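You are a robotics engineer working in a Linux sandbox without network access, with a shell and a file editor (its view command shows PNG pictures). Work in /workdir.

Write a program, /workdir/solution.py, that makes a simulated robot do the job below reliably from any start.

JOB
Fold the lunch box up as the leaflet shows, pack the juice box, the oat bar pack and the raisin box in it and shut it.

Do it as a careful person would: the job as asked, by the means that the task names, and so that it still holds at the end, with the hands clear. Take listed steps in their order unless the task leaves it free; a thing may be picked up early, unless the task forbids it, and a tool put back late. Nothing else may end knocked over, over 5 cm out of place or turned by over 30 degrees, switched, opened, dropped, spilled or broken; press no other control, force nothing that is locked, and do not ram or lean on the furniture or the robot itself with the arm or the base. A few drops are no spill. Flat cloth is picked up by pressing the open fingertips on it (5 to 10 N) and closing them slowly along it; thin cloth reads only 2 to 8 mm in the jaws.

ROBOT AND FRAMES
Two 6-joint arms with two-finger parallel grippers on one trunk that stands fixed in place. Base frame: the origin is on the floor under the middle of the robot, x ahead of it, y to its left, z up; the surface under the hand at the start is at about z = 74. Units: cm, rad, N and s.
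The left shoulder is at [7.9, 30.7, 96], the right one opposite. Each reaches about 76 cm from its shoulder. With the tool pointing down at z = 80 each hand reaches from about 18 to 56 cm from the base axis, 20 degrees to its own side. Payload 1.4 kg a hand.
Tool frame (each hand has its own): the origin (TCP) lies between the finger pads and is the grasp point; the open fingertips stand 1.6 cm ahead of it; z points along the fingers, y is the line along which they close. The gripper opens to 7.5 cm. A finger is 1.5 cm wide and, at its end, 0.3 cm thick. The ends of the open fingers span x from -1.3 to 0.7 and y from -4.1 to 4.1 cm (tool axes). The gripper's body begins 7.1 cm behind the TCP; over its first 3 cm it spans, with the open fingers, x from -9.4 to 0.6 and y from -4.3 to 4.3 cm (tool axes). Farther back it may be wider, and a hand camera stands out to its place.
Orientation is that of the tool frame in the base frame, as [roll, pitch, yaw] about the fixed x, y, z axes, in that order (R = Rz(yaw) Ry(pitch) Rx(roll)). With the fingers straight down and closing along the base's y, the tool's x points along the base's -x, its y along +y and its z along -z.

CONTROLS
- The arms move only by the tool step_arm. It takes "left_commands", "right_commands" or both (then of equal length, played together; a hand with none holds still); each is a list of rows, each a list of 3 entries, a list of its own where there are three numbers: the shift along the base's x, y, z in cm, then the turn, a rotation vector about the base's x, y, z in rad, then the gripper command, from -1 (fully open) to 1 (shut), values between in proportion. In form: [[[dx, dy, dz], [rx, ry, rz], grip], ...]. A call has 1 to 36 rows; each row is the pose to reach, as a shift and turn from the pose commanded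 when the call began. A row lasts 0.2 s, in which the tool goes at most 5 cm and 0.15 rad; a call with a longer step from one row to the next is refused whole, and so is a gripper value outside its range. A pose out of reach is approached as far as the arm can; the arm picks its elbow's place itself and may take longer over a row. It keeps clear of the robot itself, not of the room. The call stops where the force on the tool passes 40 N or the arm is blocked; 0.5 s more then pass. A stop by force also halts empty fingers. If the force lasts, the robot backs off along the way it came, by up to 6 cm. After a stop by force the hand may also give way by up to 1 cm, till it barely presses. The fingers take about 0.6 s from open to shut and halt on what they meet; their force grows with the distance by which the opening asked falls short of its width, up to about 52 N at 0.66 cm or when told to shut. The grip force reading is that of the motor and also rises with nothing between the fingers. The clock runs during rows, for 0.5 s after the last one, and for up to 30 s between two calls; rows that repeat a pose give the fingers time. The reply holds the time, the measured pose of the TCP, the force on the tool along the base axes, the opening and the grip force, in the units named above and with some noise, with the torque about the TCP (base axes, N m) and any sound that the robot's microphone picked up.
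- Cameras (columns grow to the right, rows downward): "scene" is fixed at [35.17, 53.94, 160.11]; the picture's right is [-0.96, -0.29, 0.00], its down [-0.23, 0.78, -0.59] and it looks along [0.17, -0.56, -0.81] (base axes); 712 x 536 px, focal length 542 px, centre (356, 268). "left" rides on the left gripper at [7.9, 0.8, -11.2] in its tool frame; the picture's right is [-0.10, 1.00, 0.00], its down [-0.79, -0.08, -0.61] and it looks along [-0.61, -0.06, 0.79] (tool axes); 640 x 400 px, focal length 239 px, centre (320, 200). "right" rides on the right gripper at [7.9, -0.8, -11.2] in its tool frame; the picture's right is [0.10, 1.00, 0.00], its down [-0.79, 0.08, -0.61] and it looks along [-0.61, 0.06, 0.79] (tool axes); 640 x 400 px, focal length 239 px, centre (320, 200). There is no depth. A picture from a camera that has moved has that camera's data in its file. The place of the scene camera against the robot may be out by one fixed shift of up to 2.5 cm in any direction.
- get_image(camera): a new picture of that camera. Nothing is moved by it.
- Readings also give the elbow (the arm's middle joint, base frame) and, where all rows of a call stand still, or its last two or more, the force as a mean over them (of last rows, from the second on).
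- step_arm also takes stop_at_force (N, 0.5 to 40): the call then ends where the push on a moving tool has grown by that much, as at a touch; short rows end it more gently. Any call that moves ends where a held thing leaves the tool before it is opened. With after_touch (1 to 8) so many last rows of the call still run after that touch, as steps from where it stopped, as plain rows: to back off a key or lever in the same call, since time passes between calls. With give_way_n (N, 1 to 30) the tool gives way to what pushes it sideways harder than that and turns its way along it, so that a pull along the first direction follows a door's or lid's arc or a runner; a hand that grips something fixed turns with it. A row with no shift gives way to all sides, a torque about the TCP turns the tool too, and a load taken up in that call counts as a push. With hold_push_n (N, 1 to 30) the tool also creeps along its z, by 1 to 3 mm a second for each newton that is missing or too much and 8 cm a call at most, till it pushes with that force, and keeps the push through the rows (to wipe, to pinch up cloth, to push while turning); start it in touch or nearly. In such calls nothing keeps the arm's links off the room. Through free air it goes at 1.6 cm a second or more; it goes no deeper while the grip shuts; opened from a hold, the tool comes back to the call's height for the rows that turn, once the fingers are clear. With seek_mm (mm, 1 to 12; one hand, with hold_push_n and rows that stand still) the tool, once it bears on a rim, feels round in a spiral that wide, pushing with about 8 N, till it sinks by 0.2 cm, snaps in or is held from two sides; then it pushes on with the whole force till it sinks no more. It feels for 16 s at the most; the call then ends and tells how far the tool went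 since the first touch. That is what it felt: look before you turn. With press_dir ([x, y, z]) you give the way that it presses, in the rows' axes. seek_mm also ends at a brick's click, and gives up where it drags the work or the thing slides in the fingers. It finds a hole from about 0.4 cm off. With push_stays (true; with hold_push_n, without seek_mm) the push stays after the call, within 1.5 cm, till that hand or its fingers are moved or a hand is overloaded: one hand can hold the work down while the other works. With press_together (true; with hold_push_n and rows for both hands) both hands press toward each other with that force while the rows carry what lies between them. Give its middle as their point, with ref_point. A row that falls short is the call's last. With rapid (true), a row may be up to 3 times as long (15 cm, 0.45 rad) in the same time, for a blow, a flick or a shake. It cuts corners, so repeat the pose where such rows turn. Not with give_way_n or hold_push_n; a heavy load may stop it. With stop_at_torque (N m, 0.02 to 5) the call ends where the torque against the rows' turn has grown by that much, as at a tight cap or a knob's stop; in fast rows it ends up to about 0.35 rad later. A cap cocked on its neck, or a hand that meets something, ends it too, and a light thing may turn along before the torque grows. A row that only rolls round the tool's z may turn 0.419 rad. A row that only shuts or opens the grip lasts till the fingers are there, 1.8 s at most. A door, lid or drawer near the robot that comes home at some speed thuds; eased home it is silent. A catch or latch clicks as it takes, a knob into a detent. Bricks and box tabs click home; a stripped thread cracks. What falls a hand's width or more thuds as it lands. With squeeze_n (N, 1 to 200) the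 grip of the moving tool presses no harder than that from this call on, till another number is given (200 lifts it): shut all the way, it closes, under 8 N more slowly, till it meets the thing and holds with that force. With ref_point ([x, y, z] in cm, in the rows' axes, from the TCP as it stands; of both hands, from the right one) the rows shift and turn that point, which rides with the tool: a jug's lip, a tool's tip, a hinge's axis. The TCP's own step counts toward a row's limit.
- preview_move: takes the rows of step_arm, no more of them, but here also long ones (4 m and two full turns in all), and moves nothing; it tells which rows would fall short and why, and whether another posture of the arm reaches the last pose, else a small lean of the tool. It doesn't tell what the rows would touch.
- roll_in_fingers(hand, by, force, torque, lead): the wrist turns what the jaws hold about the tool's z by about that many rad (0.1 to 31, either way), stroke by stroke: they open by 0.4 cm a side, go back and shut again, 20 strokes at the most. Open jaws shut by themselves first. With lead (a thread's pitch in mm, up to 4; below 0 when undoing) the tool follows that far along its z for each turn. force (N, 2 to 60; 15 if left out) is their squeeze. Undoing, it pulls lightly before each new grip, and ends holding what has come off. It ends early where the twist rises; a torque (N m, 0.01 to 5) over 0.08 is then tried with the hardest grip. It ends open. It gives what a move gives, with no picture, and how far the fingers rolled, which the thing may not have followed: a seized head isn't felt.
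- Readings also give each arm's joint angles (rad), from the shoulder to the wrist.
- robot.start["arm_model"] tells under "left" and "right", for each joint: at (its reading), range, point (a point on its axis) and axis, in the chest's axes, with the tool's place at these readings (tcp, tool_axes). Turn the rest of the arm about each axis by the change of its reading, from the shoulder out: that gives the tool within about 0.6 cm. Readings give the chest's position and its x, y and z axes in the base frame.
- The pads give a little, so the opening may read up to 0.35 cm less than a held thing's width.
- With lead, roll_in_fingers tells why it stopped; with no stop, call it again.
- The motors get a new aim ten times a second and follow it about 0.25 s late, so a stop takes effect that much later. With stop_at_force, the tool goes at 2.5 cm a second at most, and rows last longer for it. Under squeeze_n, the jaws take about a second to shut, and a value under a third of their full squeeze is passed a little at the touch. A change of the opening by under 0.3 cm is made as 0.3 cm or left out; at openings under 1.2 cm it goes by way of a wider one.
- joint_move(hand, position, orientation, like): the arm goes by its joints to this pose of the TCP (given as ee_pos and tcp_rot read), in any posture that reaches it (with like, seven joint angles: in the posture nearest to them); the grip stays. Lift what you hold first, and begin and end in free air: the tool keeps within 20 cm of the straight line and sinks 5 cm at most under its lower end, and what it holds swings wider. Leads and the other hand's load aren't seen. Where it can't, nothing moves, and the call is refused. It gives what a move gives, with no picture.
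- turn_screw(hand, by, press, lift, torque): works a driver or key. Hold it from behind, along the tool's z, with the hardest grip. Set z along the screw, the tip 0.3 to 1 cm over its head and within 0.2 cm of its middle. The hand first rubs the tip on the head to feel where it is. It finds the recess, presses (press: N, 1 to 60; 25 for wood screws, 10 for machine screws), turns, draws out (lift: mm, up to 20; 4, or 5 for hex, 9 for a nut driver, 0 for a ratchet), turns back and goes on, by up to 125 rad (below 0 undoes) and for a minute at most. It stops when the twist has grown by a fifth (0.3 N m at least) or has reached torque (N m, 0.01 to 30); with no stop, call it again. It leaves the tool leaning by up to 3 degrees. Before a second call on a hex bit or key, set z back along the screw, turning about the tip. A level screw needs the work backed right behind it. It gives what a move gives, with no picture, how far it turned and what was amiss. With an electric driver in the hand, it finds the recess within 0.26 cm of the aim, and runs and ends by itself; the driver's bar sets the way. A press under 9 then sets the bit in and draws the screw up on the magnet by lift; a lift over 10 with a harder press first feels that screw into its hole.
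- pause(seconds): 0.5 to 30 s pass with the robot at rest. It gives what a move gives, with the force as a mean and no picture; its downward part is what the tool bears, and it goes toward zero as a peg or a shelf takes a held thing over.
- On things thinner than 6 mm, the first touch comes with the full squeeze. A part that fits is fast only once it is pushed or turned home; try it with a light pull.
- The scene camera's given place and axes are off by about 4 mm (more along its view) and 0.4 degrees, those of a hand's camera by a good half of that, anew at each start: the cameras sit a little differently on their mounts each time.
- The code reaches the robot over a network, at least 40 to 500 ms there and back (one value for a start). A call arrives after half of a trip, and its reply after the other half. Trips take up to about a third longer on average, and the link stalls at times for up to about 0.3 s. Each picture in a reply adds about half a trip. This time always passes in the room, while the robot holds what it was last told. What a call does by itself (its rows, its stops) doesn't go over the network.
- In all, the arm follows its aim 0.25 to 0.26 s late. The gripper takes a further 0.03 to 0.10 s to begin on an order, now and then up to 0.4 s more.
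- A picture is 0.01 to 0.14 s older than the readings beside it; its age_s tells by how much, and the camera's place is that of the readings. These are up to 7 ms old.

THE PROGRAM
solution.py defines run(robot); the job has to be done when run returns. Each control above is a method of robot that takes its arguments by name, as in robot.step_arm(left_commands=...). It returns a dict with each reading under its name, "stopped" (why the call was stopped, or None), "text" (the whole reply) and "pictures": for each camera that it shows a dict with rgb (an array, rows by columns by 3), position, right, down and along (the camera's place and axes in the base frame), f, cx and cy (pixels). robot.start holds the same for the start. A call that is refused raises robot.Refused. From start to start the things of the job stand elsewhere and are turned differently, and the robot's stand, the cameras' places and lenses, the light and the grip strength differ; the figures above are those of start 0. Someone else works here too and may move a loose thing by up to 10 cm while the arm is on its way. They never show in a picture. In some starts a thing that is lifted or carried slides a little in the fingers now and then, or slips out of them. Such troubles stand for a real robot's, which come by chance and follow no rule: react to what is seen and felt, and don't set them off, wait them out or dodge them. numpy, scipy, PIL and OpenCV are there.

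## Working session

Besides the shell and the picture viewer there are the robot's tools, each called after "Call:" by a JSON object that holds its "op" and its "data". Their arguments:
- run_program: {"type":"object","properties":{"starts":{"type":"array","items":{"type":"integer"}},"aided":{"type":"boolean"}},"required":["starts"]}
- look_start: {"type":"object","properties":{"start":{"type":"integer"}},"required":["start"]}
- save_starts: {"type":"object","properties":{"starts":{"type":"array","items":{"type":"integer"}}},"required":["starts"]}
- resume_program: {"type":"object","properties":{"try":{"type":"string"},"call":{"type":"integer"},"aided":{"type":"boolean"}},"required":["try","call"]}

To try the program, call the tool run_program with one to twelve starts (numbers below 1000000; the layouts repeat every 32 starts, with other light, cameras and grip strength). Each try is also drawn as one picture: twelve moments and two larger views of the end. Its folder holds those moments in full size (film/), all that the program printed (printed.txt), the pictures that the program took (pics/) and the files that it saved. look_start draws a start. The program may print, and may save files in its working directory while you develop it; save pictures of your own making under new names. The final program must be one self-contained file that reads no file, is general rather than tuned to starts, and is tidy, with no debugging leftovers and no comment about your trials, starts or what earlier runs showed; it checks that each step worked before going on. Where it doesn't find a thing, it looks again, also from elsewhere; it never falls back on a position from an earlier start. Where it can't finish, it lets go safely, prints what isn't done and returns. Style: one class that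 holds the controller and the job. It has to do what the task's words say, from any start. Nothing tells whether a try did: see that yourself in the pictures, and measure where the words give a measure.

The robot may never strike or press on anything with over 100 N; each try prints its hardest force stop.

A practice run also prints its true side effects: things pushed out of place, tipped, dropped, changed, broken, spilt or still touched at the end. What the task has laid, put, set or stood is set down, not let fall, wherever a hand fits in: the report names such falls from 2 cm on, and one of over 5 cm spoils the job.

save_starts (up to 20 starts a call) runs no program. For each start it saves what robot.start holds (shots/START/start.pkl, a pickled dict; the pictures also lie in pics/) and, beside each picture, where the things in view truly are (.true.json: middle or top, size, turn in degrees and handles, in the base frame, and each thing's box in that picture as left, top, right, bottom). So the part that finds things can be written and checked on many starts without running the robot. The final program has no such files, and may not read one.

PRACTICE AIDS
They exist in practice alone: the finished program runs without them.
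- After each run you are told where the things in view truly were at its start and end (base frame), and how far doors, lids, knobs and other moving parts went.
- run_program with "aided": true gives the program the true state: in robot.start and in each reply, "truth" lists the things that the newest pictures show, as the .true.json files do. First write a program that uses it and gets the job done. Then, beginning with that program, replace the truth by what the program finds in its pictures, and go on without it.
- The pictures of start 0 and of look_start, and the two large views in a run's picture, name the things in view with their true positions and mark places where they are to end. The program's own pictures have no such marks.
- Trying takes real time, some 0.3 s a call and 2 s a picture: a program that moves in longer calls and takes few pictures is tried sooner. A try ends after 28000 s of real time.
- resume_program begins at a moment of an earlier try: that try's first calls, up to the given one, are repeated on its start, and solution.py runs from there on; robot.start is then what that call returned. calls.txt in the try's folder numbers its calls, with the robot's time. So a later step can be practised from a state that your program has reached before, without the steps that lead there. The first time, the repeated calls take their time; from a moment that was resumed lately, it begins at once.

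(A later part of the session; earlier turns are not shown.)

Call:
{"op": "run_program", "data": {"starts": [32,67,106,142,177,211,247,281,318,351,357,396], "aided": true}}

```text
start 32: the program ran to its end; ended at 690 s after 213 calls; force stops 0; side effects: none; picture: runs/096_start32/film.png
truly, at the start (base frame, cm): lunch box middle [44.1, -2.6, 74.1], turned 31.0 degrees; juice box middle [42.5, -21.5, 75.6], turned 26.0 degrees; lunch box inside top [44.0, -2.5, 74.2], turned 31.0 degrees; oat bar pack middle [42.4, -34.4, 74.9], turned 26.0 degrees; raisin box middle [68.1, -14.0, 75.0], turned 148.0 degrees; lunch box left lid wing middle [24.8, 8.7, 74.1], turned to 0.0 degrees (shut 90.0, open 0.0); lunch box left back ear middle [29.2, -0.6, 74.1], turned to 0.0 degrees (shut 90.0, open 0.0); lunch box lid middle [34.0, 13.9, 74.1], turned to -0.0 degrees (shut 90.0, open 0.0); lunch box back wall middle [39.0, 5.8, 74.1], turned to 0.0 degrees (shut 90.0, open 0.0); lunch box left side middle [34.1, -8.7, 74.1], turned to 0.0 degrees (shut 90.0, open 0.0); lunch box lid flap middle [29.3, 21.6, 74.1], turned to -0.0 degrees (shut 90.0, open 0.0); lunch box left front ear middle [39.0, -16.7, 74.1], turned to 0.0 degrees (shut 90.0, open 0.0); lunch box right lid wing middle [42.9, 19.7, 74.1], turned to 0.0 degrees (shut 90.0, open 0.0); lunch box right back ear middle [49.1, 11.5, 74.1], turned to 0.0 degrees (shut 90.0, open 0.0); lunch box right side middle [54.1, 3.5, 74.1], turned to -0.0 degrees (shut 90.0, open 0.0); lunch box front wall middle [49.2, -11.0, 74.1], turned to -0.0 degrees (shut 90.0, open 0.0)
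truly, at the end (base frame, cm): lunch box middle [37.3, 13.8, 74.1], turned -11.0 degrees; juice box middle [54.2, -30.4, 75.5], turned 90.0 degrees; lunch box inside top [37.3, 13.9, 74.2], turned -11.0 degrees; oat bar pack middle [42.4, -34.4, 74.9], turned 26.0 degrees; raisin box middle [46.2, -42.2, 75.0], turned -89.0 degrees; lunch box left lid wing middle [30.7, 35.1, 74.1], turned to 0.0 degrees (shut 90.0, open 0.0); lunch box left back ear middle [29.9, 24.7, 77.2], turned to -13.8 degrees (shut 90.0, open 0.0); lunch box lid flap middle [42.7, 41.5, 74.1], turned to -0.0 degrees (shut 90.0, open 0.0); lunch box lid middle [41.0, 32.7, 74.1], turned to 0.0 degrees (shut 90.0, open 0.0); lunch box back wall middle [39.2, 23.4, 74.1], turned to 0.0 degrees (shut 90.0, open 0.0); lunch box left side middle [28.8, 15.4, 77.2], turned to 89.9 degrees (shut 90.0, open 0.0); lunch box right lid wing middle [51.4, 31.0, 74.1], turned to 0.1 degrees (shut 90.0, open 0.0); lunch box right back ear middle [48.1, 21.2, 77.2], turned to -10.3 degrees (shut 90.0, open 0.0); lunch box left front ear middle [26.3, 6.4, 77.2], turned to -13.8 degrees (shut 90.0, open 0.0); lunch box right side middle [45.8, 12.1, 77.2], turned to 88.0 degrees (shut 90.0, open 0.0); lunch box front wall middle [35.3, 4.1, 74.1], turned to -0.0 degrees (shut 90.0, open 0.0)
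truly, parts that move: lunch box left lid wing turns from 90 (shut) to 0 (open) degrees: 0 at the start, 0 to 0 on the way, 0 at the end; lunch box left back ear turns from 90 (shut) to 0 (open) degrees: 0 at the start, -28.9 to 0.1 on the way, -13.8 at the end; lunch box lid turns from 90 (shut) to 0 (open) degrees: -0 at the start, -0.1 to -0 on the way, 0 at the end; lunch box back wall turns from 90 (shut) to 0 (open) degrees: 0 at the start, 0 to 0.1 on the way, 0 at the end; lunch box left side turns from 90 (shut) to 0 (open) degrees: 0 at the start, 0 to 150.7 on the way, 89.9 at the end; lunch box lid flap turns from 90 (shut) to 0 (open) degrees: -0 at the start, -0 to -0 on the way, -0 at the end; lunch box left front ear turns from 90 (shut) to 0 (open) degrees: 0 at the start, -29 to 0 on the way, -13.8 at the end; lunch box right lid wing turns from 90 (shut) to 0 (open) degrees: 0 at the start, 0 to 0.1 on the way, 0.1 at the end

start 67: the program ran to its end; ended at 1430 s after 485 calls; force stops 0; side effects: none; picture: runs/096_start67/film.png
truly, at the start (base frame, cm): lunch box middle [41.6, 22.5, 74.1], turned -172.0 degrees; juice box middle [30.9, -11.3, 75.5], turned -65.0 degrees; lunch box inside top [41.6, 22.3, 74.2], turned -172.0 degrees; oat bar pack middle [47.5, -24.5, 74.9], turned -148.0 degrees; raisin box middle [28.5, -21.9, 75.0], turned -29.0 degrees; lunch box right side middle [30.0, 20.8, 74.1], turned to -0.0 degrees (shut 90.0, open 0.0); lunch box right back ear middle [31.4, 11.5, 74.1], turned to 0.0 degrees (shut 90.0, open 0.0); lunch box back wall middle [43.0, 12.7, 74.1], turned to -0.0 degrees (shut 90.0, open 0.0); lunch box right lid wing middle [34.0, 1.5, 74.1], turned to 0.0 degrees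 (shut 90.0, open 0.0); lunch box right front ear middle [28.7, 30.1, 74.1], turned to -0.0 degrees (shut 90.0, open 0.0); lunch box lid flap middle [45.7, -5.5, 74.1], turned to -0.0 degrees (shut 90.0, open 0.0); lunch box front wall middle [40.2, 32.2, 74.1], turned to -0.0 degrees (shut 90.0, open 0.0); lunch box wall top middle [39.7, 35.5, 74.1], turned to -0.0 degrees (shut 90.0, open 0.0); lunch box lid middle [44.4, 3.4, 74.1], turned to 0.0 degrees (shut 90.0, open 0.0); lunch box left side middle [53.2, 24.2, 74.1], turned to -0.0 degrees (shut 90.0, open 0.0); lunch box inner wall middle [39.2, 38.7, 74.1], turned to -0.0 degrees (shut 90.0, open 0.0)
truly, at the end (base frame, cm): lunch box wall top middle [40.2, -7.0, 80.3], turned to 88.0 degrees (shut 90.0, open 0.0); lunch box front wall middle [40.2, -7.2, 77.2], turned to 89.6 degrees (shut 90.0, open 0.0); lunch box back wall middle [39.9, 6.4, 77.2], turned to 88.1 degrees (shut 90.0, open 0.0); lunch box inner wall middle [40.2, -6.7, 77.3], turned to 91.4 degrees (shut 90.0, open 0.0); lunch box lid flap middle [40.2, -6.3, 77.4], turned to 87.2 degrees (shut 90.0, open 0.0)
truly, parts that move: lunch box right side turns from 90 (shut) to 0 (open) degrees: -0 at the start, -0 to 148.1 on the way, 89.5 at the end; lunch box right back ear turns from 90 (shut) to 0 (open) degrees: 0 at the start, -24.4 to 163 on the way, 90.1 at the end; lunch box back wall turns from 90 (shut) to 0 (open) degrees: -0 at the start, -1.7 to 90.4 on the way, 88.1 at the end; lunch box right lid wing turns from 90 (shut) to 0 (open) degrees: 0 at the start, 0 to 158.2 on the way, 88.7 at the end; lunch box right front ear turns from 90 (shut) to 0 (open) degrees: -0 at the start, -24.4 to 157.3 on the way, 89.6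 at the end; lunch box lid flap turns from 90 (shut) to 0 (open) degrees: -0 at the start, -0 to 125.1 on the way, 87.2 at the end; lunch box front wall turns from 90 (shut) to 0 (open) degrees: -0 at the start, -1.5 to 90.4 on the way, 89.6 at the end; lunch box wall top turns from 90 (shut) to 0 (open) degrees: -0 at the start, -0.3 to 93.2 on the way, 88 at the end

start 106: the program ran to its end; ended at 1276 s after 437 calls; force stops 0; side effects: none; picture: runs/096_start106/film.png
truly, at the start (base frame, cm): lunch box middle [50.5, 19.3, 74.1], turned -22.0 degrees; juice box middle [64.9, -1.5, 75.5], turned 171.0 degrees; lunch box inside top [50.6, 19.4, 74.2], turned -22.0 degrees; oat bar pack middle [46.0, -15.5, 74.9], turned 83.0 degrees; raisin box middle [60.6, -20.0, 75.0], turned 105.0 degrees; lunch box left front ear middle [36.2, 15.0, 74.1], turned to -0.0 degrees (shut 90.0, open 0.0); lunch box left side middle [39.7, 23.7, 74.1], turned to -0.0 degrees (shut 90.0, open 0.0); lunch box wall top middle [45.6, 7.1, 74.1], turned to -0.0 degrees (shut 90.0, open 0.0); lunch box front wall middle [46.8, 10.2, 74.1], turned to -0.0 degrees (shut 90.0, open 0.0); lunch box inner wall middle [44.3, 4.1, 74.1], turned to -0.0 degrees (shut 90.0, open 0.0); lunch box left back ear middle [43.3, 32.4, 74.1], turned to 0.0 degrees (shut 90.0, open 0.0); lunch box back wall middle [54.2, 28.4, 74.1], turned to -0.0 degrees (shut 90.0, open 0.0); lunch box right front ear middle [57.8, 6.2, 74.1], turned to -0.0 degrees (shut 90.0, open 0.0); lunch box right side middle [61.4, 14.9, 74.1], turned to -0.0 degrees (shut 90.0, open 0.0); lunch box left lid wing middle [48.2, 41.5, 74.1], turned to 0.0 degrees (shut 90.0, open 0.0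); lunch box lid middle [57.8, 37.2, 74.1], turned to 0.0 degrees (shut 90.0, open 0.0)
truly, at the end (base frame, cm): lunch box wall top middle [41.0, -6.9, 80.3], turned to 79.9 degrees (shut 90.0, open 0.0); lunch box front wall middle [41.0, -7.2, 77.2], turned to 89.6 degrees (shut 90.0, open 0.0); lunch box inner wall middle [41.0, -6.7, 77.3], turned to 99.3 degrees (shut 90.0, open 0.0); lunch box back wall middle [41.0, 6.4, 77.2], turned to 88.1 degrees (shut 90.0, open 0.0)
truly, parts that move: lunch box left front ear turns from 90 (shut) to 0 (open) degrees: -0 at the start, -28.7 to 157.4 on the way, 89.6 at the end; lunch box left side turns from 90 (shut) to 0 (open) degrees: -0 at the start, -0.1 to 150.7 on the way, 89.7 at the end; lunch box wall top turns from 90 (shut) to 0 (open) degrees: -0 at the start, -0.5 to 88.8 on the way, 79.9 at the end; lunch box front wall turns from 90 (shut) to 0 (open) degrees: -0 at the start, -0.8 to 90.6 on the way, 89.6 at the end; lunch box inner wall turns from 90 (shut) to 0 (open) degrees: -0 at the start, -0 to 127.2 on the way, 99.3 at the end; lunch box left back ear turns from 90 (shut) to 0 (open) degrees: 0 at the start, -28.6 to 163.9 on the way, 89.9 at the end; lunch box back wall turns from 90 (shut) to 0 (open) degrees: -0 at the start, -2.8 to 90.4 on the way, 88.1 at the end; lunch box right front ear turns from 90 (shut) to 0 (open) degrees: -0 at the start, -14.3 to 157.5 on the way, 89.6 at the end

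start 142: the program ran to its end; ended at 1217 s after 432 calls; force stops 0; side effects: none; picture: runs/096_start142/film.png
truly, at the start (base frame, cm): lunch box middle [40.7, 26.7, 74.1], turned -4.0 degrees; juice box middle [49.2, -13.5, 75.5], turned -31.0 degrees; lunch box inside top [40.8, 26.9, 74.2], turned -4.0 degrees; oat bar pack middle [47.5, -25.7, 74.9], turned 180.0 degrees; raisin box middle [41.4, -3.7, 75.0], turned 116.0 degrees; lunch box left front ear middle [28.5, 18.1, 74.1], turned to -0.0 degrees (shut 90.0, open 0.0); lunch box front wall middle [40.1, 16.9, 74.1], turned to -0.0 degrees (shut 90.0, open 0.0); lunch box wall top middle [39.9, 13.6, 74.1], turned to -0.0 degrees (shut 90.0, open 0.0); lunch box left side middle [29.1, 27.5, 74.1], turned to -0.0 degrees (shut 90.0, open 0.0); lunch box inner wall middle [39.7, 10.3, 74.1], turned to -0.0 degrees (shut 90.0, open 0.0); lunch box left back ear middle [29.7, 36.9, 74.1], turned to 0.0 degrees (shut 90.0, open 0.0); lunch box right front ear middle [51.8, 16.6, 74.1], turned to -0.0 degrees (shut 90.0, open 0.0); lunch box back wall middle [41.4, 36.5, 74.1], turned to -0.0 degrees (shut 90.0, open 0.0); lunch box right side middle [52.4, 26.0, 74.1], turned to -0.0 degrees (shut 90.0, open 0.0); lunch box right back ear middle [53.0, 35.4, 74.1], turned to 0.0 degrees (shut 90.0, open 0.0); lunch box left lid wing middle [31.5, 47.0, 74.1], turned to 0.0 degrees (shut 90.0, open 0.0)
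truly, at the end (base frame, cm): lunch box wall top middle [39.3, -6.8, 80.3], turned to 88.7 degrees (shut 90.0, open 0.0); lunch box front wall middle [39.3, -7.1, 77.2], turned to 89.6 degrees (shut 90.0, open 0.0); lunch box inner wall middle [39.3, -6.5, 77.3], turned to 90.7 degrees (shut 90.0, open 0.0); lunch box lid flap middle [39.3, -6.2, 77.4], turned to 87.3 degrees (shut 90.0, open 0.0); lunch box back wall middle [39.2, 6.5, 77.2], turned to 88.1 degrees (shut 90.0, open 0.0)
truly, parts that move: lunch box left front ear turns from 90 (shut) to 0 (open) degrees: -0 at the start, -30.2 to 156.1 on the way, 89.6 at the end; lunch box front wall turns from 90 (shut) to 0 (open) degrees: -0 at the start, -0.6 to 90.5 on the way, 89.6 at the end; lunch box wall top turns from 90 (shut) to 0 (open) degrees: -0 at the start, -0.4 to 99.1 on the way, 88.7 at the end; lunch box left side turns from 90 (shut) to 0 (open) degrees: -0 at the start, -0 to 151 on the way, 89.8 at the end; lunch box inner wall turns from 90 (shut) to 0 (open) degrees: -0 at the start, -0 to 104.5 on the way, 90.7 at the end; lunch box left back ear turns from 90 (shut) to 0 (open) degrees: 0 at the start, -30.1 to 165.2 on the way, 90.3 at the end; lunch box right front ear turns from 90 (shut) to 0 (open) degrees: -0 at the start, -22.5 to 157.8 on the way, 89.6 at the end; lunch box back wall turns from 90 (shut) to 0 (open) degrees: -0 at the start, -1.2 to 90.4 on the way, 88.1 at the end

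start 177: the program ran to its end; ended at 1209 s after 418 calls; force stops 1, the hardest at 40 N; side effects: none; picture: runs/096_start177/film.png
truly, at the start (base frame, cm): lunch box middle [50.1, 2.6, 74.1], turned 108.0 degrees; juice box middle [41.8, -19.0, 75.5], turned 1.0 degrees; lunch box inside top [50.0, 2.5, 74.2], turned 108.0 degrees; oat bar pack middle [53.0, -31.1, 74.9], turned 130.0 degrees; raisin box middle [35.8, -27.6, 75.0], turned -145.0 degrees; lunch box right lid wing middle [28.2, 6.6, 74.1], turned to 0.0 degrees (shut 90.0, open 0.0); lunch box lid middle [31.8, -3.3, 74.1], turned to -0.0 degrees (shut 90.0, open 0.0); lunch box lid flap middle [23.2, -6.1, 74.1], turned to -0.0 degrees (shut 90.0, open 0.0); lunch box right back ear middle [37.6, 10.8, 74.1], turned to 0.0 degrees (shut 90.0, open 0.0); lunch box left lid wing middle [34.7, -13.5, 74.1], turned to 0.0 degrees (shut 90.0, open 0.0); lunch box back wall middle [40.8, -0.4, 74.1], turned to -0.0 degrees (shut 90.0, open 0.0); lunch box left back ear middle [44.8, -11.4, 74.1], turned to 0.0 degrees (shut 90.0, open 0.0); lunch box right side middle [46.5, 13.7, 74.1], turned to -0.0 degrees (shut 90.0, open 0.0); lunch box left side middle [53.7, -8.6, 74.1], turned to -0.0 degrees (shut 90.0, open 0.0); lunch box right front ear middle [55.5, 16.6, 74.1], turned to -0.0 degrees (shut 90.0, open 0.0); lunch box front wall middle [59.5, 5.6, 74.1], turned to -0.0 degrees (shut 90.0, open 0.0)
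truly, at the end (base frame, cm): lunch box middle [38.8, -0.2, 74.1], turned 0.0 degrees; juice box middle [42.9, -0.7, 75.7], turned 89.0 degrees; lunch box inside top [38.8, -0.1, 74.2], turned 0.0 degrees; oat bar pack middle [38.5, 0.0, 75.1], turned -90.0 degrees; raisin box middle [33.6, -1.1, 75.2], turned -91.0 degrees; lunch box lid flap middle [39.0, 26.9, 75.4], turned to 39.4 degrees (shut 90.0, open 0.0); lunch box lid middle [39.0, 18.4, 75.4], turned to -35.5 degrees (shut 90.0, open 0.0); lunch box right lid wing middle [47.2, 19.1, 77.6], turned to 89.1 degrees (shut 90.0, open 0.0); lunch box left front ear middle [33.1, -6.7, 77.2], turned to 89.6 degrees (shut 90.0, open 0.0); lunch box wall top middle [38.8, -6.7, 80.3], turned to 86.7 degrees (shut 90.0, open 0.0); lunch box back wall middle [38.9, 9.3, 75.4], turned to 24.0 degrees (shut 90.0, open 0.0); lunch box left back ear middle [33.2, 6.2, 77.2], turned to 90.4 degrees (shut 90.0, open 0.0); lunch box front wall middle [38.8, -7.0, 77.2], turned to 89.6 degrees (shut 90.0, open 0.0); lunch box inner wall middle [38.8, -6.5, 77.3], turned to 92.6 degrees (shut 90.0, open 0.0); lunch box right front ear middle [44.5, -6.8, 77.2], turned to 89.6 degrees (shut 90.0, open 0.0); lunch box right back ear middle [44.6, 6.1, 77.2], turned to 91.4 degrees (shut 90.0, open 0.0)
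truly, parts that move: lunch box right lid wing turns from 90 (shut) to 0 (open) degrees: 0 at the start, 0 to 161.4 on the way, 89.1 at the end; lunch box lid turns from 90 (shut) to 0 (open) degrees: -0 at the start, -55.3 to 0.2 on the way, -35.5 at the end; lunch box lid flap turns from 90 (shut) to 0 (open) degrees: -0 at the start, -0 to 123.4 on the way, 39.4 at the end; lunch box right back ear turns from 90 (shut) to 0 (open) degrees: 0 at the start, -20.3 to 165 on the way, 91.4 at the end; lunch box left lid wing turns from 90 (shut) to 0 (open) degrees: 0 at the start, 0 to 163.4 on the way, 89.7 at the end; lunch box back wall turns from 90 (shut) to 0 (open) degrees: -0 at the start, -1 to 24.8 on the way, 24 at the end; lunch box left back ear turns from 90 (shut) to 0 (open) degrees: 0 at the start, -29 to 164.3 on the way, 90.4 at the end; lunch box right side turns from 90 (shut) to 0 (open) degrees: -0 at the start, -0 to 146.7 on the way, 89.6 at the end

start 211: the program ran to its end; ended at 1503 s after 469 calls; force stops 0; side effects: none; picture: runs/096_start211/film.png
truly, at the start (base frame, cm): lunch box middle [33.9, 14.6, 74.1], turned 175.0 degrees; juice box middle [40.8, -33.8, 75.5], turned -166.0 degrees; lunch box inside top [33.8, 14.5, 74.2], turned 175.0 degrees; oat bar pack middle [27.1, -24.2, 74.9], turned -127.0 degrees; raisin box middle [24.5, -35.6, 75.0], turned 88.0 degrees; lunch box back wall middle [33.1, 4.8, 74.1], turned to -0.0 degrees (shut 90.0, open 0.0); lunch box right back ear middle [21.5, 6.1, 74.1], turned to 0.0 degrees (shut 90.0, open 0.0); lunch box right lid wing middle [21.7, -4.1, 74.1], turned to 0.0 degrees (shut 90.0, open 0.0); lunch box lid middle [32.3, -4.6, 74.1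], turned to 0.0 degrees (shut 90.0, open 0.0); lunch box lid flap middle [31.6, -13.6, 74.1], turned to -0.0 degrees (shut 90.0, open 0.0); lunch box right side middle [22.2, 15.5, 74.1], turned to -0.0 degrees (shut 90.0, open 0.0); lunch box left lid wing middle [42.8, -5.8, 74.1], turned to 0.0 degrees (shut 90.0, open 0.0); lunch box left back ear middle [44.7, 4.3, 74.1], turned to 0.0 degrees (shut 90.0, open 0.0); lunch box left side middle [45.5, 13.6, 74.1], turned to -0.0 degrees (shut 90.0, open 0.0); lunch box right front ear middle [23.0, 24.9, 74.1], turned to -0.0 degrees (shut 90.0, open 0.0); lunch box front wall middle [34.6, 24.4, 74.1], turned to -0.0 degrees (shut 90.0, open 0.0)
truly, at the end (base frame, cm): lunch box wall top middle [39.3, -6.6, 80.3], turned to 80.3 degrees (shut 90.0, open 0.0); lunch box front wall middle [39.3, -6.9, 77.2], turned to 89.6 degrees (shut 90.0, open 0.0); lunch box inner wall middle [39.3, -6.4, 77.3], turned to 98.9 degrees (shut 90.0, open 0.0); lunch box back wall middle [39.3, 6.7, 77.2], turned to 88.1 degrees (shut 90.0, open 0.0)
truly, parts that move: lunch box back wall turns from 90 (shut) to 0 (open) degrees: -0 at the start, -1.4 to 90.4 on the way, 88.1 at the end; lunch box right back ear turns from 90 (shut) to 0 (open) degrees: 0 at the start, -20.3 to 163.6 on the way, 89.5 at the end; lunch box right lid wing turns from 90 (shut) to 0 (open) degrees: 0 at the start, 0 to 164.3 on the way, 91.9 at the end; lunch box lid turns from 90 (shut) to 0 (open) degrees: 0 at the start, -4 to 92.8 on the way, 92.8 at the end; lunch box lid flap turns from 90 (shut) to 0 (open) degrees: -0 at the start, -0 to 124.3 on the way, 87.2 at the end; lunch box right side turns from 90 (shut) to 0 (open) degrees: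 -0 at the start, -0 to 146.7 on the way, 89.4 at the end; lunch box left lid wing turns from 90 (shut) to 0 (open) degrees: 0 at the start, -0.1 to 166.1 on the way, 89.8 at the end; lunch box left back ear turns from 90 (shut) to 0 (open) degrees: 0 at the start, -32.2 to 164.3 on the way, 89.8 at the end

start 247: the program ran to its end; ended at 1461 s after 462 calls; force stops 0; side effects: none; picture: runs/096_start247/film.png
truly, at the start (base frame, cm): lunch box middle [50.2, 23.2, 74.1], turned 179.0 degrees; juice box middle [50.3, -22.8, 75.5], turned -17.0 degrees; lunch box inside top [50.2, 23.1, 74.2], turned 179.0 degrees; oat bar pack middle [39.3, -9.7, 74.9], turned -62.0 degrees; raisin box middle [28.4, -13.2, 75.0], turned 26.0 degrees; lunch box right back ear middle [38.4, 14.0, 74.1], turned to 0.0 degrees (shut 90.0, open 0.0); lunch box right lid wing middle [39.3, 3.7, 74.1], turned to 0.0 degrees (shut 90.0, open 0.0); lunch box right side middle [38.5, 23.4, 74.1], turned to -0.0 degrees (shut 90.0, open 0.0); lunch box back wall middle [50.1, 13.4, 74.1], turned to -0.0 degrees (shut 90.0, open 0.0); lunch box lid middle [49.9, 3.9, 74.1], turned to 0.0 degrees (shut 90.0, open 0.0); lunch box right front ear middle [38.7, 32.8, 74.1], turned to -0.0 degrees (shut 90.0, open 0.0); lunch box lid flap middle [49.8, -5.1, 74.1], turned to -0.0 degrees (shut 90.0, open 0.0); lunch box front wall middle [50.4, 33.0, 74.1], turned to -0.0 degrees (shut 90.0, open 0.0); lunch box wall top middle [50.4, 36.4, 74.1], turned to -0.0 degrees (shut 90.0, open 0.0); lunch box left back ear middle [61.7, 13.6, 74.1], turned to 0.0 degrees (shut 90.0, open 0.0); lunch box left lid wing middle [60.5, 3.4, 74.1], turned to 0.0 degrees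 (shut 90.0, open 0.0)
truly, at the end (base frame, cm): lunch box wall top middle [39.0, -6.6, 80.3], turned to 87.1 degrees (shut 90.0, open 0.0); lunch box front wall middle [39.0, -6.8, 77.2], turned to 89.6 degrees (shut 90.0, open 0.0); lunch box back wall middle [39.0, 6.7, 77.2], turned to 88.1 degrees (shut 90.0, open 0.0); lunch box inner wall middle [39.0, -6.3, 77.3], turned to 92.3 degrees (shut 90.0, open 0.0); lunch box lid flap middle [39.0, -6.0, 77.4], turned to 87.1 degrees (shut 90.0, open 0.0)
truly, parts that move: lunch box right back ear turns from 90 (shut) to 0 (open) degrees: 0 at the start, -22.1 to 161.5 on the way, 89.6 at the end; lunch box right lid wing turns from 90 (shut) to 0 (open) degrees: 0 at the start, 0 to 160.1 on the way, 90.4 at the end; lunch box right side turns from 90 (shut) to 0 (open) degrees: -0 at the start, -0 to 147.3 on the way, 89.6 at the end; lunch box back wall turns from 90 (shut) to 0 (open) degrees: -0 at the start, -2 to 90.4 on the way, 88.1 at the end; lunch box lid turns from 90 (shut) to 0 (open) degrees: 0 at the start, -5.7 to 92.8 on the way, 92.8 at the end; lunch box right front ear turns from 90 (shut) to 0 (open) degrees: -0 at the start, -22.2 to 157.7 on the way, 89.6 at the end; lunch box lid flap turns from 90 (shut) to 0 (open) degrees: -0 at the start, -0 to 125 on the way, 87.1 at the end; lunch box front wall turns from 90 (shut) to 0 (open) degrees: -0 at the start, -2.1 to 90.4 on the way, 89.6 at the end

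start 281: the program ran to its end; ended at 1397 s after 425 calls; force stops 0; side effects: none; picture: runs/096_start281/film.png
truly, at the start (base frame, cm): lunch box middle [38.3, 30.6, 74.1], turned 4.0 degrees; juice box middle [51.6, -6.7, 75.5], turned -155.0 degrees; lunch box inside top [38.2, 30.7, 74.2], turned 4.0 degrees; oat bar pack middle [41.7, -21.9, 74.9], turned -118.0 degrees; raisin box middle [63.0, -10.3, 75.0], turned 83.0 degrees; lunch box left front ear middle [27.3, 20.3, 74.1], turned to -0.0 degrees (shut 90.0, open 0.0); lunch box wall top middle [39.3, 17.5, 74.1], turned to -0.0 degrees (shut 90.0, open 0.0); lunch box inner wall middle [39.5, 14.2, 74.1], turned to -0.0 degrees (shut 90.0, open 0.0); lunch box front wall middle [39.0, 20.8, 74.1], turned to -0.0 degrees (shut 90.0, open 0.0); lunch box left side middle [26.6, 29.7, 74.1], turned to -0.0 degrees (shut 90.0, open 0.0); lunch box right front ear middle [50.6, 22.1, 74.1], turned to -0.0 degrees (shut 90.0, open 0.0); lunch box left back ear middle [25.9, 39.1, 74.1], turned to 0.0 degrees (shut 90.0, open 0.0); lunch box back wall middle [37.5, 40.4, 74.1], turned to -0.0 degrees (shut 90.0, open 0.0); lunch box right side middle [49.9, 31.5, 74.1], turned to -0.0 degrees (shut 90.0, open 0.0); lunch box right back ear middle [49.2, 40.9, 74.1], turned to 0.0 degrees (shut 90.0, open 0.0); lunch box left lid wing middle [26.2, 49.4, 74.1], turned to 0.0 degrees (shut 90.0, open 0.0)
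truly, at the end (base frame, cm): lunch box wall top middle [39.1, -6.9, 80.3], turned to 79.7 degrees (shut 90.0, open 0.0); lunch box front wall middle [39.1, -7.2, 77.2], turned to 89.6 degrees (shut 90.0, open 0.0); lunch box inner wall middle [39.1, -6.7, 77.3], turned to 99.6 degrees (shut 90.0, open 0.0); lunch box lid flap middle [39.1, -6.3, 77.5], turned to 87.5 degrees (shut 90.0, open 0.0); lunch box back wall middle [39.2, 6.4, 77.2], turned to 88.1 degrees (shut 90.0, open 0.0)
truly, parts that move: lunch box left front ear turns from 90 (shut) to 0 (open) degrees: -0 at the start, -30.2 to 156.4 on the way, 89.6 at the end; lunch box wall top turns from 90 (shut) to 0 (open) degrees: -0 at the start, -0.4 to 87.8 on the way, 79.7 at the end; lunch box inner wall turns from 90 (shut) to 0 (open) degrees: -0 at the start, -0 to 125 on the way, 99.6 at the end; lunch box front wall turns from 90 (shut) to 0 (open) degrees: -0 at the start, -3.8 to 90.5 on the way, 89.6 at the end; lunch box left side turns from 90 (shut) to 0 (open) degrees: -0 at the start, -0 to 151 on the way, 90 at the end; lunch box right front ear turns from 90 (shut) to 0 (open) degrees: -0 at the start, -19.2 to 158 on the way, 89.6 at the end; lunch box left back ear turns from 90 (shut) to 0 (open) degrees: 0 at the start, -30.1 to 165.7 on the way, 90.1 at the end; lunch box back wall turns from 90 (shut) to 0 (open) degrees: -0 at the start, -1.1 to 90.4 on the way, 88.1 at the end

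start 318: the program ran to its end; ended at 1354 s after 440 calls; force stops 0; side effects: none; picture: runs/096_start318/film.png
truly, at the start (base frame, cm): lunch box middle [33.7, 10.5, 74.1], turned 7.0 degrees; juice box middle [57.3, -16.0, 75.5], turned 112.0 degrees; lunch box inside top [33.7, 10.6, 74.2], turned 7.0 degrees; oat bar pack middle [36.5, -17.1, 74.9], turned -93.0 degrees; raisin box middle [48.0, -19.6, 75.0], turned 1.0 degrees; lunch box left side middle [22.1, 9.0, 74.1], turned to -0.0 degrees (shut 90.0, open 0.0); lunch box left front ear middle [23.3, -0.3, 74.1], turned to -0.0 degrees (shut 90.0, open 0.0); lunch box front wall middle [34.9, 0.7, 74.1], turned to -0.0 degrees (shut 90.0, open 0.0); lunch box wall top middle [35.3, -2.6, 74.1], turned to -0.0 degrees (shut 90.0, open 0.0); lunch box left back ear middle [20.9, 18.4, 74.1], turned to 0.0 degrees (shut 90.0, open 0.0); lunch box inner wall middle [35.7, -5.8, 74.1], turned to -0.0 degrees (shut 90.0, open 0.0); lunch box back wall middle [32.4, 20.2, 74.1], turned to -0.0 degrees (shut 90.0, open 0.0); lunch box right side middle [45.3, 12.0, 74.1], turned to -0.0 degrees (shut 90.0, open 0.0); lunch box right front ear middle [46.4, 2.6, 74.1], turned to -0.0 degrees (shut 90.0, open 0.0); lunch box right back ear middle [44.1, 21.3, 74.1], turned to 0.0 degrees (shut 90.0, open 0.0); lunch box left lid wing middle [20.7, 28.6, 74.1], turned to 0.0 degrees (shut 90.0, open 0.0)
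truly, at the end (base frame, cm): lunch box wall top middle [39.1, -6.4, 80.3], turned to 87.9 degrees (shut 90.0, open 0.0); lunch box front wall middle [39.1, -6.6, 77.2], turned to 89.6 degrees (shut 90.0, open 0.0); lunch box inner wall middle [39.1, -6.1, 77.3], turned to 91.4 degrees (shut 90.0, open 0.0); lunch box lid flap middle [39.1, -5.8, 77.4], turned to 87.2 degrees (shut 90.0, open 0.0); lunch box back wall middle [38.9, 6.9, 77.2], turned to 88.1 degrees (shut 90.0, open 0.0)
truly, parts that move: lunch box left side turns from 90 (shut) to 0 (open) degrees: -0 at the start, -0 to 150.4 on the way, 89.9 at the end; lunch box left front ear turns from 90 (shut) to 0 (open) degrees: -0 at the start, -27.7 to 156.7 on the way, 89.6 at the end; lunch box front wall turns from 90 (shut) to 0 (open) degrees: -0 at the start, -2.1 to 90.4 on the way, 89.6 at the end; lunch box wall top turns from 90 (shut) to 0 (open) degrees: -0 at the start, -0.3 to 99.7 on the way, 87.9 at the end; lunch box left back ear turns from 90 (shut) to 0 (open) degrees: 0 at the start, -27.7 to 165.1 on the way, 89.9 at the end; lunch box inner wall turns from 90 (shut) to 0 (open) degrees: -0 at the start, -0 to 106.4 on the way, 91.4 at the end; lunch box back wall turns from 90 (shut) to 0 (open) degrees: -0 at the start, -0.5 to 90.4 on the way, 88.1 at the end; lunch box right side turns from 90 (shut) to 0 (open) degrees: -0 at the start, -0 to 148.4 on the way, 89.8 at the end

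start 351: the program ran to its end; ended at 1357 s after 414 calls; force stops 0; side effects: none; picture: runs/096_start351/film.png
truly, at the start (base frame, cm): lunch box middle [33.2, 7.4, 74.1], turned -21.0 degrees; juice box middle [51.4, -16.4, 75.5], turned 134.0 degrees; lunch box inside top [33.2, 7.6, 74.2], turned -21.0 degrees; oat bar pack middle [39.4, -22.4, 74.9], turned 44.0 degrees; raisin box middle [28.0, -22.0, 75.0], turned -77.0 degrees; lunch box back wall middle [36.7, 16.6, 74.1], turned to -0.0 degrees (shut 90.0, open 0.0); lunch box left side middle [22.2, 11.6, 74.1], turned to -0.0 degrees (shut 90.0, open 0.0); lunch box front wall middle [29.7, -1.7, 74.1], turned to -0.0 degrees (shut 90.0, open 0.0); lunch box left back ear middle [25.6, 20.4, 74.1], turned to 0.0 degrees (shut 90.0, open 0.0); lunch box right side middle [44.1, 3.3, 74.1], turned to -0.0 degrees (shut 90.0, open 0.0); lunch box left front ear middle [18.9, 2.8, 74.1], turned to -0.0 degrees (shut 90.0, open 0.0); lunch box wall top middle [28.5, -4.9, 74.1], turned to -0.0 degrees (shut 90.0, open 0.0); lunch box right back ear middle [47.4, 12.1, 74.1], turned to 0.0 degrees (shut 90.0, open 0.0); lunch box right front ear middle [40.8, -5.5, 74.1], turned to -0.0 degrees (shut 90.0, open 0.0); lunch box inner wall middle [27.3, -7.9, 74.1], turned to -0.0 degrees (shut 90.0, open 0.0); lunch box lid middle [40.0, 25.4, 74.1], turned to 0.0 degrees (shut 90.0, open 0.0)
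truly, at the end (base frame, cm): lunch box wall top middle [40.3, -5.9, 80.3], turned to 88.1 degrees (shut 90.0, open 0.0); lunch box back wall middle [39.8, 7.4, 77.2], turned to 88.2 degrees (shut 90.0, open 0.0); lunch box front wall middle [40.3, -6.1, 77.2], turned to 89.6 degrees (shut 90.0, open 0.0); lunch box inner wall middle [40.3, -5.6, 77.3], turned to 91.2 degrees (shut 90.0, open 0.0); lunch box lid flap middle [40.3, -5.3, 77.5], turned to 87.5 degrees (shut 90.0, open 0.0)
truly, parts that move: lunch box back wall turns from 90 (shut) to 0 (open) degrees: -0 at the start, -1.3 to 90.4 on the way, 88.2 at the end; lunch box left side turns from 90 (shut) to 0 (open) degrees: -0 at the start, -0 to 149.5 on the way, 89.5 at the end; lunch box front wall turns from 90 (shut) to 0 (open) degrees: -0 at the start, -1.3 to 90.4 on the way, 89.6 at the end; lunch box left back ear turns from 90 (shut) to 0 (open) degrees: 0 at the start, -27.7 to 165.3 on the way, 90.6 at the end; lunch box right side turns from 90 (shut) to 0 (open) degrees: -0 at the start, -0 to 146.9 on the way, 89.5 at the end; lunch box left front ear turns from 90 (shut) to 0 (open) degrees: -0 at the start, -27.7 to 156.7 on the way, 89.6 at the end; lunch box wall top turns from 90 (shut) to 0 (open) degrees: -0 at the start, -0.4 to 99.2 on the way, 88.1 at the end; lunch box right back ear turns from 90 (shut) to 0 (open) degrees: 0 at the start, -20.9 to 162.4 on the way, 90.1 at the end

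start 357: the program ran to its end; ended at 1226 s after 436 calls; force stops 0; side effects: none; picture: runs/096_start357/film.png
truly, at the start (base frame, cm): lunch box middle [47.0, 7.5, 74.1], turned 130.0 degrees; juice box middle [58.1, -17.4, 75.5], turned -130.0 degrees; lunch box inside top [46.9, 7.5, 74.2], turned 130.0 degrees; oat bar pack middle [32.1, -26.5, 74.9], turned 92.0 degrees; raisin box middle [44.5, -25.4, 75.0], turned 139.0 degrees; lunch box right lid wing middle [25.1, 2.9, 74.1], turned to 0.0 degrees (shut 90.0, open 0.0); lunch box right back ear middle [32.2, 10.4, 74.1], turned to 0.0 degrees (shut 90.0, open 0.0); lunch box lid middle [32.2, -4.9, 74.1], turned to -0.0 degrees (shut 90.0, open 0.0); lunch box back wall middle [39.5, 1.2, 74.1], turned to -0.0 degrees (shut 90.0, open 0.0); lunch box lid flap middle [25.3, -10.7, 74.1], turned to -0.0 degrees (shut 90.0, open 0.0); lunch box left lid wing middle [38.8, -13.2, 74.1], turned to 0.0 degrees (shut 90.0, open 0.0); lunch box right side middle [39.4, 16.5, 74.1], turned to -0.0 degrees (shut 90.0, open 0.0); lunch box left back ear middle [47.3, -7.4, 74.1], turned to 0.0 degrees (shut 90.0, open 0.0); lunch box right front ear middle [46.6, 22.5, 74.1], turned to -0.0 degrees (shut 90.0, open 0.0); lunch box left side middle [54.5, -1.4, 74.1], turned to -0.0 degrees (shut 90.0, open 0.0); lunch box front wall middle [54.5, 13.9, 74.1], turned to -0.0 degrees (shut 90.0, open 0.0)
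truly, at the end (base frame, cm): lunch box wall top middle [38.8, -6.7, 80.3], turned to 81.2 degrees (shut 90.0, open 0.0); lunch box front wall middle [38.8, -6.9, 77.2], turned to 89.6 degrees (shut 90.0, open 0.0); lunch box back wall middle [38.8, 6.6, 77.2], turned to 88.2 degrees (shut 90.0, open 0.0); lunch box inner wall middle [38.8, -6.4, 77.3], turned to 98.1 degrees (shut 90.0, open 0.0)
truly, parts that move: lunch box right lid wing turns from 90 (shut) to 0 (open) degrees: 0 at the start, 0 to 166.5 on the way, 92.5 at the end; lunch box right back ear turns from 90 (shut) to 0 (open) degrees: 0 at the start, -17.9 to 163.1 on the way, 90.4 at the end; lunch box lid turns from 90 (shut) to 0 (open) degrees: -0 at the start, -4.7 to 92.7 on the way, 92.7 at the end; lunch box back wall turns from 90 (shut) to 0 (open) degrees: -0 at the start, -2.3 to 90.4 on the way, 88.2 at the end; lunch box lid flap turns from 90 (shut) to 0 (open) degrees: -0 at the start, -0 to 126 on the way, 87.3 at the end; lunch box left lid wing turns from 90 (shut) to 0 (open) degrees: 0 at the start, 0 to 168 on the way, 89.5 at the end; lunch box right side turns from 90 (shut) to 0 (open) degrees: -0 at the start, -0 to 145.9 on the way, 89.5 at the end; lunch box left back ear turns from 90 (shut) to 0 (open) degrees: 0 at the start, -50 to 164.8 on the way, 90.7 at the end

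start 396: the program ran to its end; ended at 1301 s after 465 calls; force stops 0; side effects: none; picture: runs/096_start396/film.png
truly, at the start (base frame, cm): lunch box middle [47.3, 32.3, 74.1], turned 39.0 degrees; juice box middle [62.2, -16.6, 75.5], turned -50.0 degrees; lunch box inside top [47.2, 32.4, 74.2], turned 39.0 degrees; oat bar pack middle [43.7, -0.2, 74.9], turned -158.0 degrees; raisin box middle [57.3, 0.5, 75.0], turned 11.0 degrees; lunch box left side middle [38.2, 24.9, 74.1], turned to 0.0 degrees (shut 90.0, open 0.0); lunch box left back ear middle [32.3, 32.2, 74.1], turned to 0.0 degrees (shut 90.0, open 0.0); lunch box left front ear middle [44.2, 17.6, 74.1], turned to -0.0 degrees (shut 90.0, open 0.0); lunch box left lid wing middle [26.7, 40.8, 74.1], turned to 0.0 degrees (shut 90.0, open 0.0); lunch box back wall middle [41.1, 39.9, 74.1], turned to -0.0 degrees (shut 90.0, open 0.0); lunch box front wall middle [53.5, 24.7, 74.1], turned to -0.0 degrees (shut 90.0, open 0.0); lunch box wall top middle [55.6, 22.1, 74.1], turned to -0.0 degrees (shut 90.0, open 0.0); lunch box lid middle [35.1, 47.2, 74.1], turned to -0.0 degrees (shut 90.0, open 0.0); lunch box inner wall middle [57.7, 19.6, 74.1], turned to 0.0 degrees (shut 90.0, open 0.0); lunch box right side middle [56.4, 39.7, 74.1], turned to -0.0 degrees (shut 90.0, open 0.0); lunch box right back ear middle [50.4, 47.0, 74.1], turned to 0.0 degrees (shut 90.0, open 0.0)
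truly, at the end (base frame, cm): lunch box wall top middle [40.5, -6.8, 80.3], turned to 82.4 degrees (shut 90.0, open 0.0); lunch box front wall middle [40.5, -7.1, 77.2], turned to 89.6 degrees (shut 90.0, open 0.0); lunch box inner wall middle [40.5, -6.5, 77.3], turned to 96.9 degrees (shut 90.0, open 0.0); lunch box back wall middle [40.6, 6.5, 77.2], turned to 88.2 degrees (shut 90.0, open 0.0)
truly, parts that move: lunch box left side turns from 90 (shut) to 0 (open) degrees: 0 at the start, -0.3 to 152.9 on the way, 89.6 at the end; lunch box left back ear turns from 90 (shut) to 0 (open) degrees: 0 at the start, -39.5 to 164.3 on the way, 90.4 at the end; lunch box left front ear turns from 90 (shut) to 0 (open) degrees: -0 at the start, -39.6 to 156.3 on the way, 89.6 at the end; lunch box left lid wing turns from 90 (shut) to 0 (open) degrees: 0 at the start, -0.1 to 166 on the way, 89.8 at the end; lunch box back wall turns from 90 (shut) to 0 (open) degrees: -0 at the start, -2 to 90.4 on the way, 88.2 at the end; lunch box front wall turns from 90 (shut) to 0 (open) degrees: -0 at the start, -1.2 to 90.5 on the way, 89.6 at the end; lunch box wall top turns from 90 (shut) to 0 (open) degrees: -0 at the start, -0.6 to 89.4 on the way, 82.4 at the end; lunch box lid turns from 90 (shut) to 0 (open) degrees: -0 at the start, -9.4 to 92.7 on the way, 92.7 at the end
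```

```bash
cd /workdir; for s in 32 67 106 142 177 211 247 281 318 351 357 396; do echo "=== $s"; grep -n "Trouble\|Not done\|slip\|folded, packed\|pin room\|stopped\|Traceback" runs/096_start$s/log.txt | cut -c1-170; done
```

```text
=== 32
24:Trouble with the far side: the box is not where it was
31:  slip 7.5 60
35:   pin room 3.0
38:  slip 7.5 60
42:   pin room 2.6
45:Trouble with an ear: the left hand cannot reach [44.8  1.8 78.1]
47:   pin room 2.8
50:Trouble with an ear: the left hand cannot reach [44.9  1.8 78.1]
52:   pin room 2.7
55:Trouble with an ear: the left hand cannot reach [44.8  1.8 78.1]
57:   pin room 2.7
60:Trouble with an ear: the left hand cannot reach [44.9  1.8 78.1]
62:   pin room 2.6
65:Trouble with an ear: the left hand cannot reach [44.8  1.8 78.1]
66:Not done: an ear, an ear, an ear, an ear, the front wall, the far wing, the near wing, the flap, the back wall, packing the juice box, packing the oat bar pack, packin
=== 67
53:  slip 7.5 36
54:  slip 7.5 60
58:   pin room 2.8
61:  slip 7.5 36
62:  slip 7.5 60
64:  slip 8.5 36
65:  slip 8.5 60
69:   pin room 2.7
99:  slip 7.5 60
105:  slip 7.5 36
106:  slip 7.5 60
112:  slip 7.5 60
140:The lunch box is folded, packed and shut.
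=== 106
31:  slip 7.5 60
38:  slip 7.5 60
64:  slip 5 20
74:  slip 7.5 60
79:Trouble with the near wing: the box is not where it was
83:  slip 7.5 36
84:  slip 7.5 60
90:  slip 7.5 60
120:The lunch box is folded, packed and shut.
=== 142
27:  slip 7.5 60
33:  slip 7.5 36
34:  slip 7.5 60
36:  slip 8.5 36
37:  slip 8.5 60
73:  slip 7.5 60
79:  slip 7.5 36
80:  slip 7.5 60
86:  slip 7.5 60
109:   ! 382 {'stopped': 'stopped in row 6 (right hand): the held thing left the tool; the commanded pose is now the measured one'}
110:Trouble with packing the raisin box: stopped in row 6 (right hand): the held thing left the tool; the commanded pose is now the measured one
122:The lunch box is folded, packed and shut.
=== 177
21:   ! 48 {'stopped': 'stopped in row 18 (left hand): the force on the tool passed its limit at 40 N (the readings are from after the stop);
22:Trouble with the far side: stopped in row 18 (left hand): the force on the tool passed its limit at 40 N (the readings are from after the stop); the commanded pose is 
35:  slip 7.5 60
39:   pin room 2.9
42:  slip 7.5 36
43:  slip 7.5 60
47:   pin room 3.0
77:  slip 7.5 60
83:  slip 7.5 36
84:  slip 7.5 60
90:  slip 7.5 60
120:The lunch box is folded, packed and shut.
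=== 211
16:Trouble with putting the raisin box aside: the raisin box is not in the jaws
46:  slip 7.5 60
53:   pin room 2.9
56:  slip 7.5 36
57:  slip 7.5 60
91:  slip 7.5 60
97:  slip 7.5 36
98:  slip 7.5 60
104:  slip 7.5 60
134:The lunch box is folded, packed and shut.
=== 247
44:  slip 7.5 36
45:  slip 7.5 60
54:  slip 7.5 36
55:  slip 7.5 60
59:   pin room 2.7
89:  slip 7.5 60
95:  slip 7.5 36
96:  slip 7.5 60
102:  slip 7.5 60
132:The lunch box is folded, packed and shut.
=== 281
16:Trouble with putting the oat bar pack aside: the oat bar pack is not in the jaws
34:  slip 7.5 60
40:  slip 7.5 36
41:  slip 7.5 60
74:  slip 7.5 60
80:  slip 7.5 36
81:  slip 7.5 60
87:  slip 7.5 60
117:The lunch box is folded, packed and shut.
=== 318
29:  slip 7.5 60
38:  slip 7.5 36
39:  slip 7.5 60
43:   pin room 2.7
67:  slip 5 20
74:   pin room 2.1
77:  slip 7.5 60
85:  slip 7.5 60
91:  slip 7.5 60
109:   ! 378 {'stopped': 'stopped in row 13 (right hand): the held thing left the tool; the commanded pose is now the measured one'}
110:Trouble with packing the oat bar pack: stopped in row 13 (right hand): the held thing left the tool; the commanded pose is now the measured one
127:The lunch box is folded, packed and shut.
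=== 351
29:  slip 7.5 60
35:  slip 7.5 36
36:  slip 7.5 60
40:   pin room 2.7
70:  slip 7.5 60
76:  slip 7.5 36
77:  slip 7.5 60
83:  slip 7.5 60
96:   ! 348 {'stopped': 'stopped in row 6 (right hand): the held thing left the tool; the commanded pose is now the measured one'}
97:Trouble with packing the juice box: stopped in row 6 (right hand): the held thing left the tool; the commanded pose is now the measured one
116:The lunch box is folded, packed and shut.
=== 357
36:  slip 7.5 60
42:  slip 7.5 60
71:   ! 251 {'stopped': 'stopped in row 1 (right hand): the held thing left the tool; the commanded pose is now the measured one'}
72:   ! 256 {'stopped': 'stopped in row 1 (right hand): the held thing left the tool; the commanded pose is now the measured one'}
80:  slip 7.5 60
86:  slip 7.5 60
92:  slip 7.5 60
122:The lunch box is folded, packed and shut.
=== 396
16:Trouble with putting the juice box aside: the juice box is not in the jaws
41:  slip 7.5 60
45:   pin room 2.8
48:  slip 7.5 60
78:   ! 281 {'stopped': 'stopped in row 1 (right hand): the held thing left the tool; the commanded pose is now the measured one'}
79:   ! 282 {'stopped': 'stopped in row 1 (right hand): the held thing left the tool; the commanded pose is now the measured one'}
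80:   ! 285 {'stopped': 'stopped in row 1 (right hand): the held thing left the tool; the commanded pose is now the measured one'}
88:  slip 7.5 60
95:  slip 7.5 60
101:  slip 7.5 60
131:The lunch box is folded, packed and shut.
```

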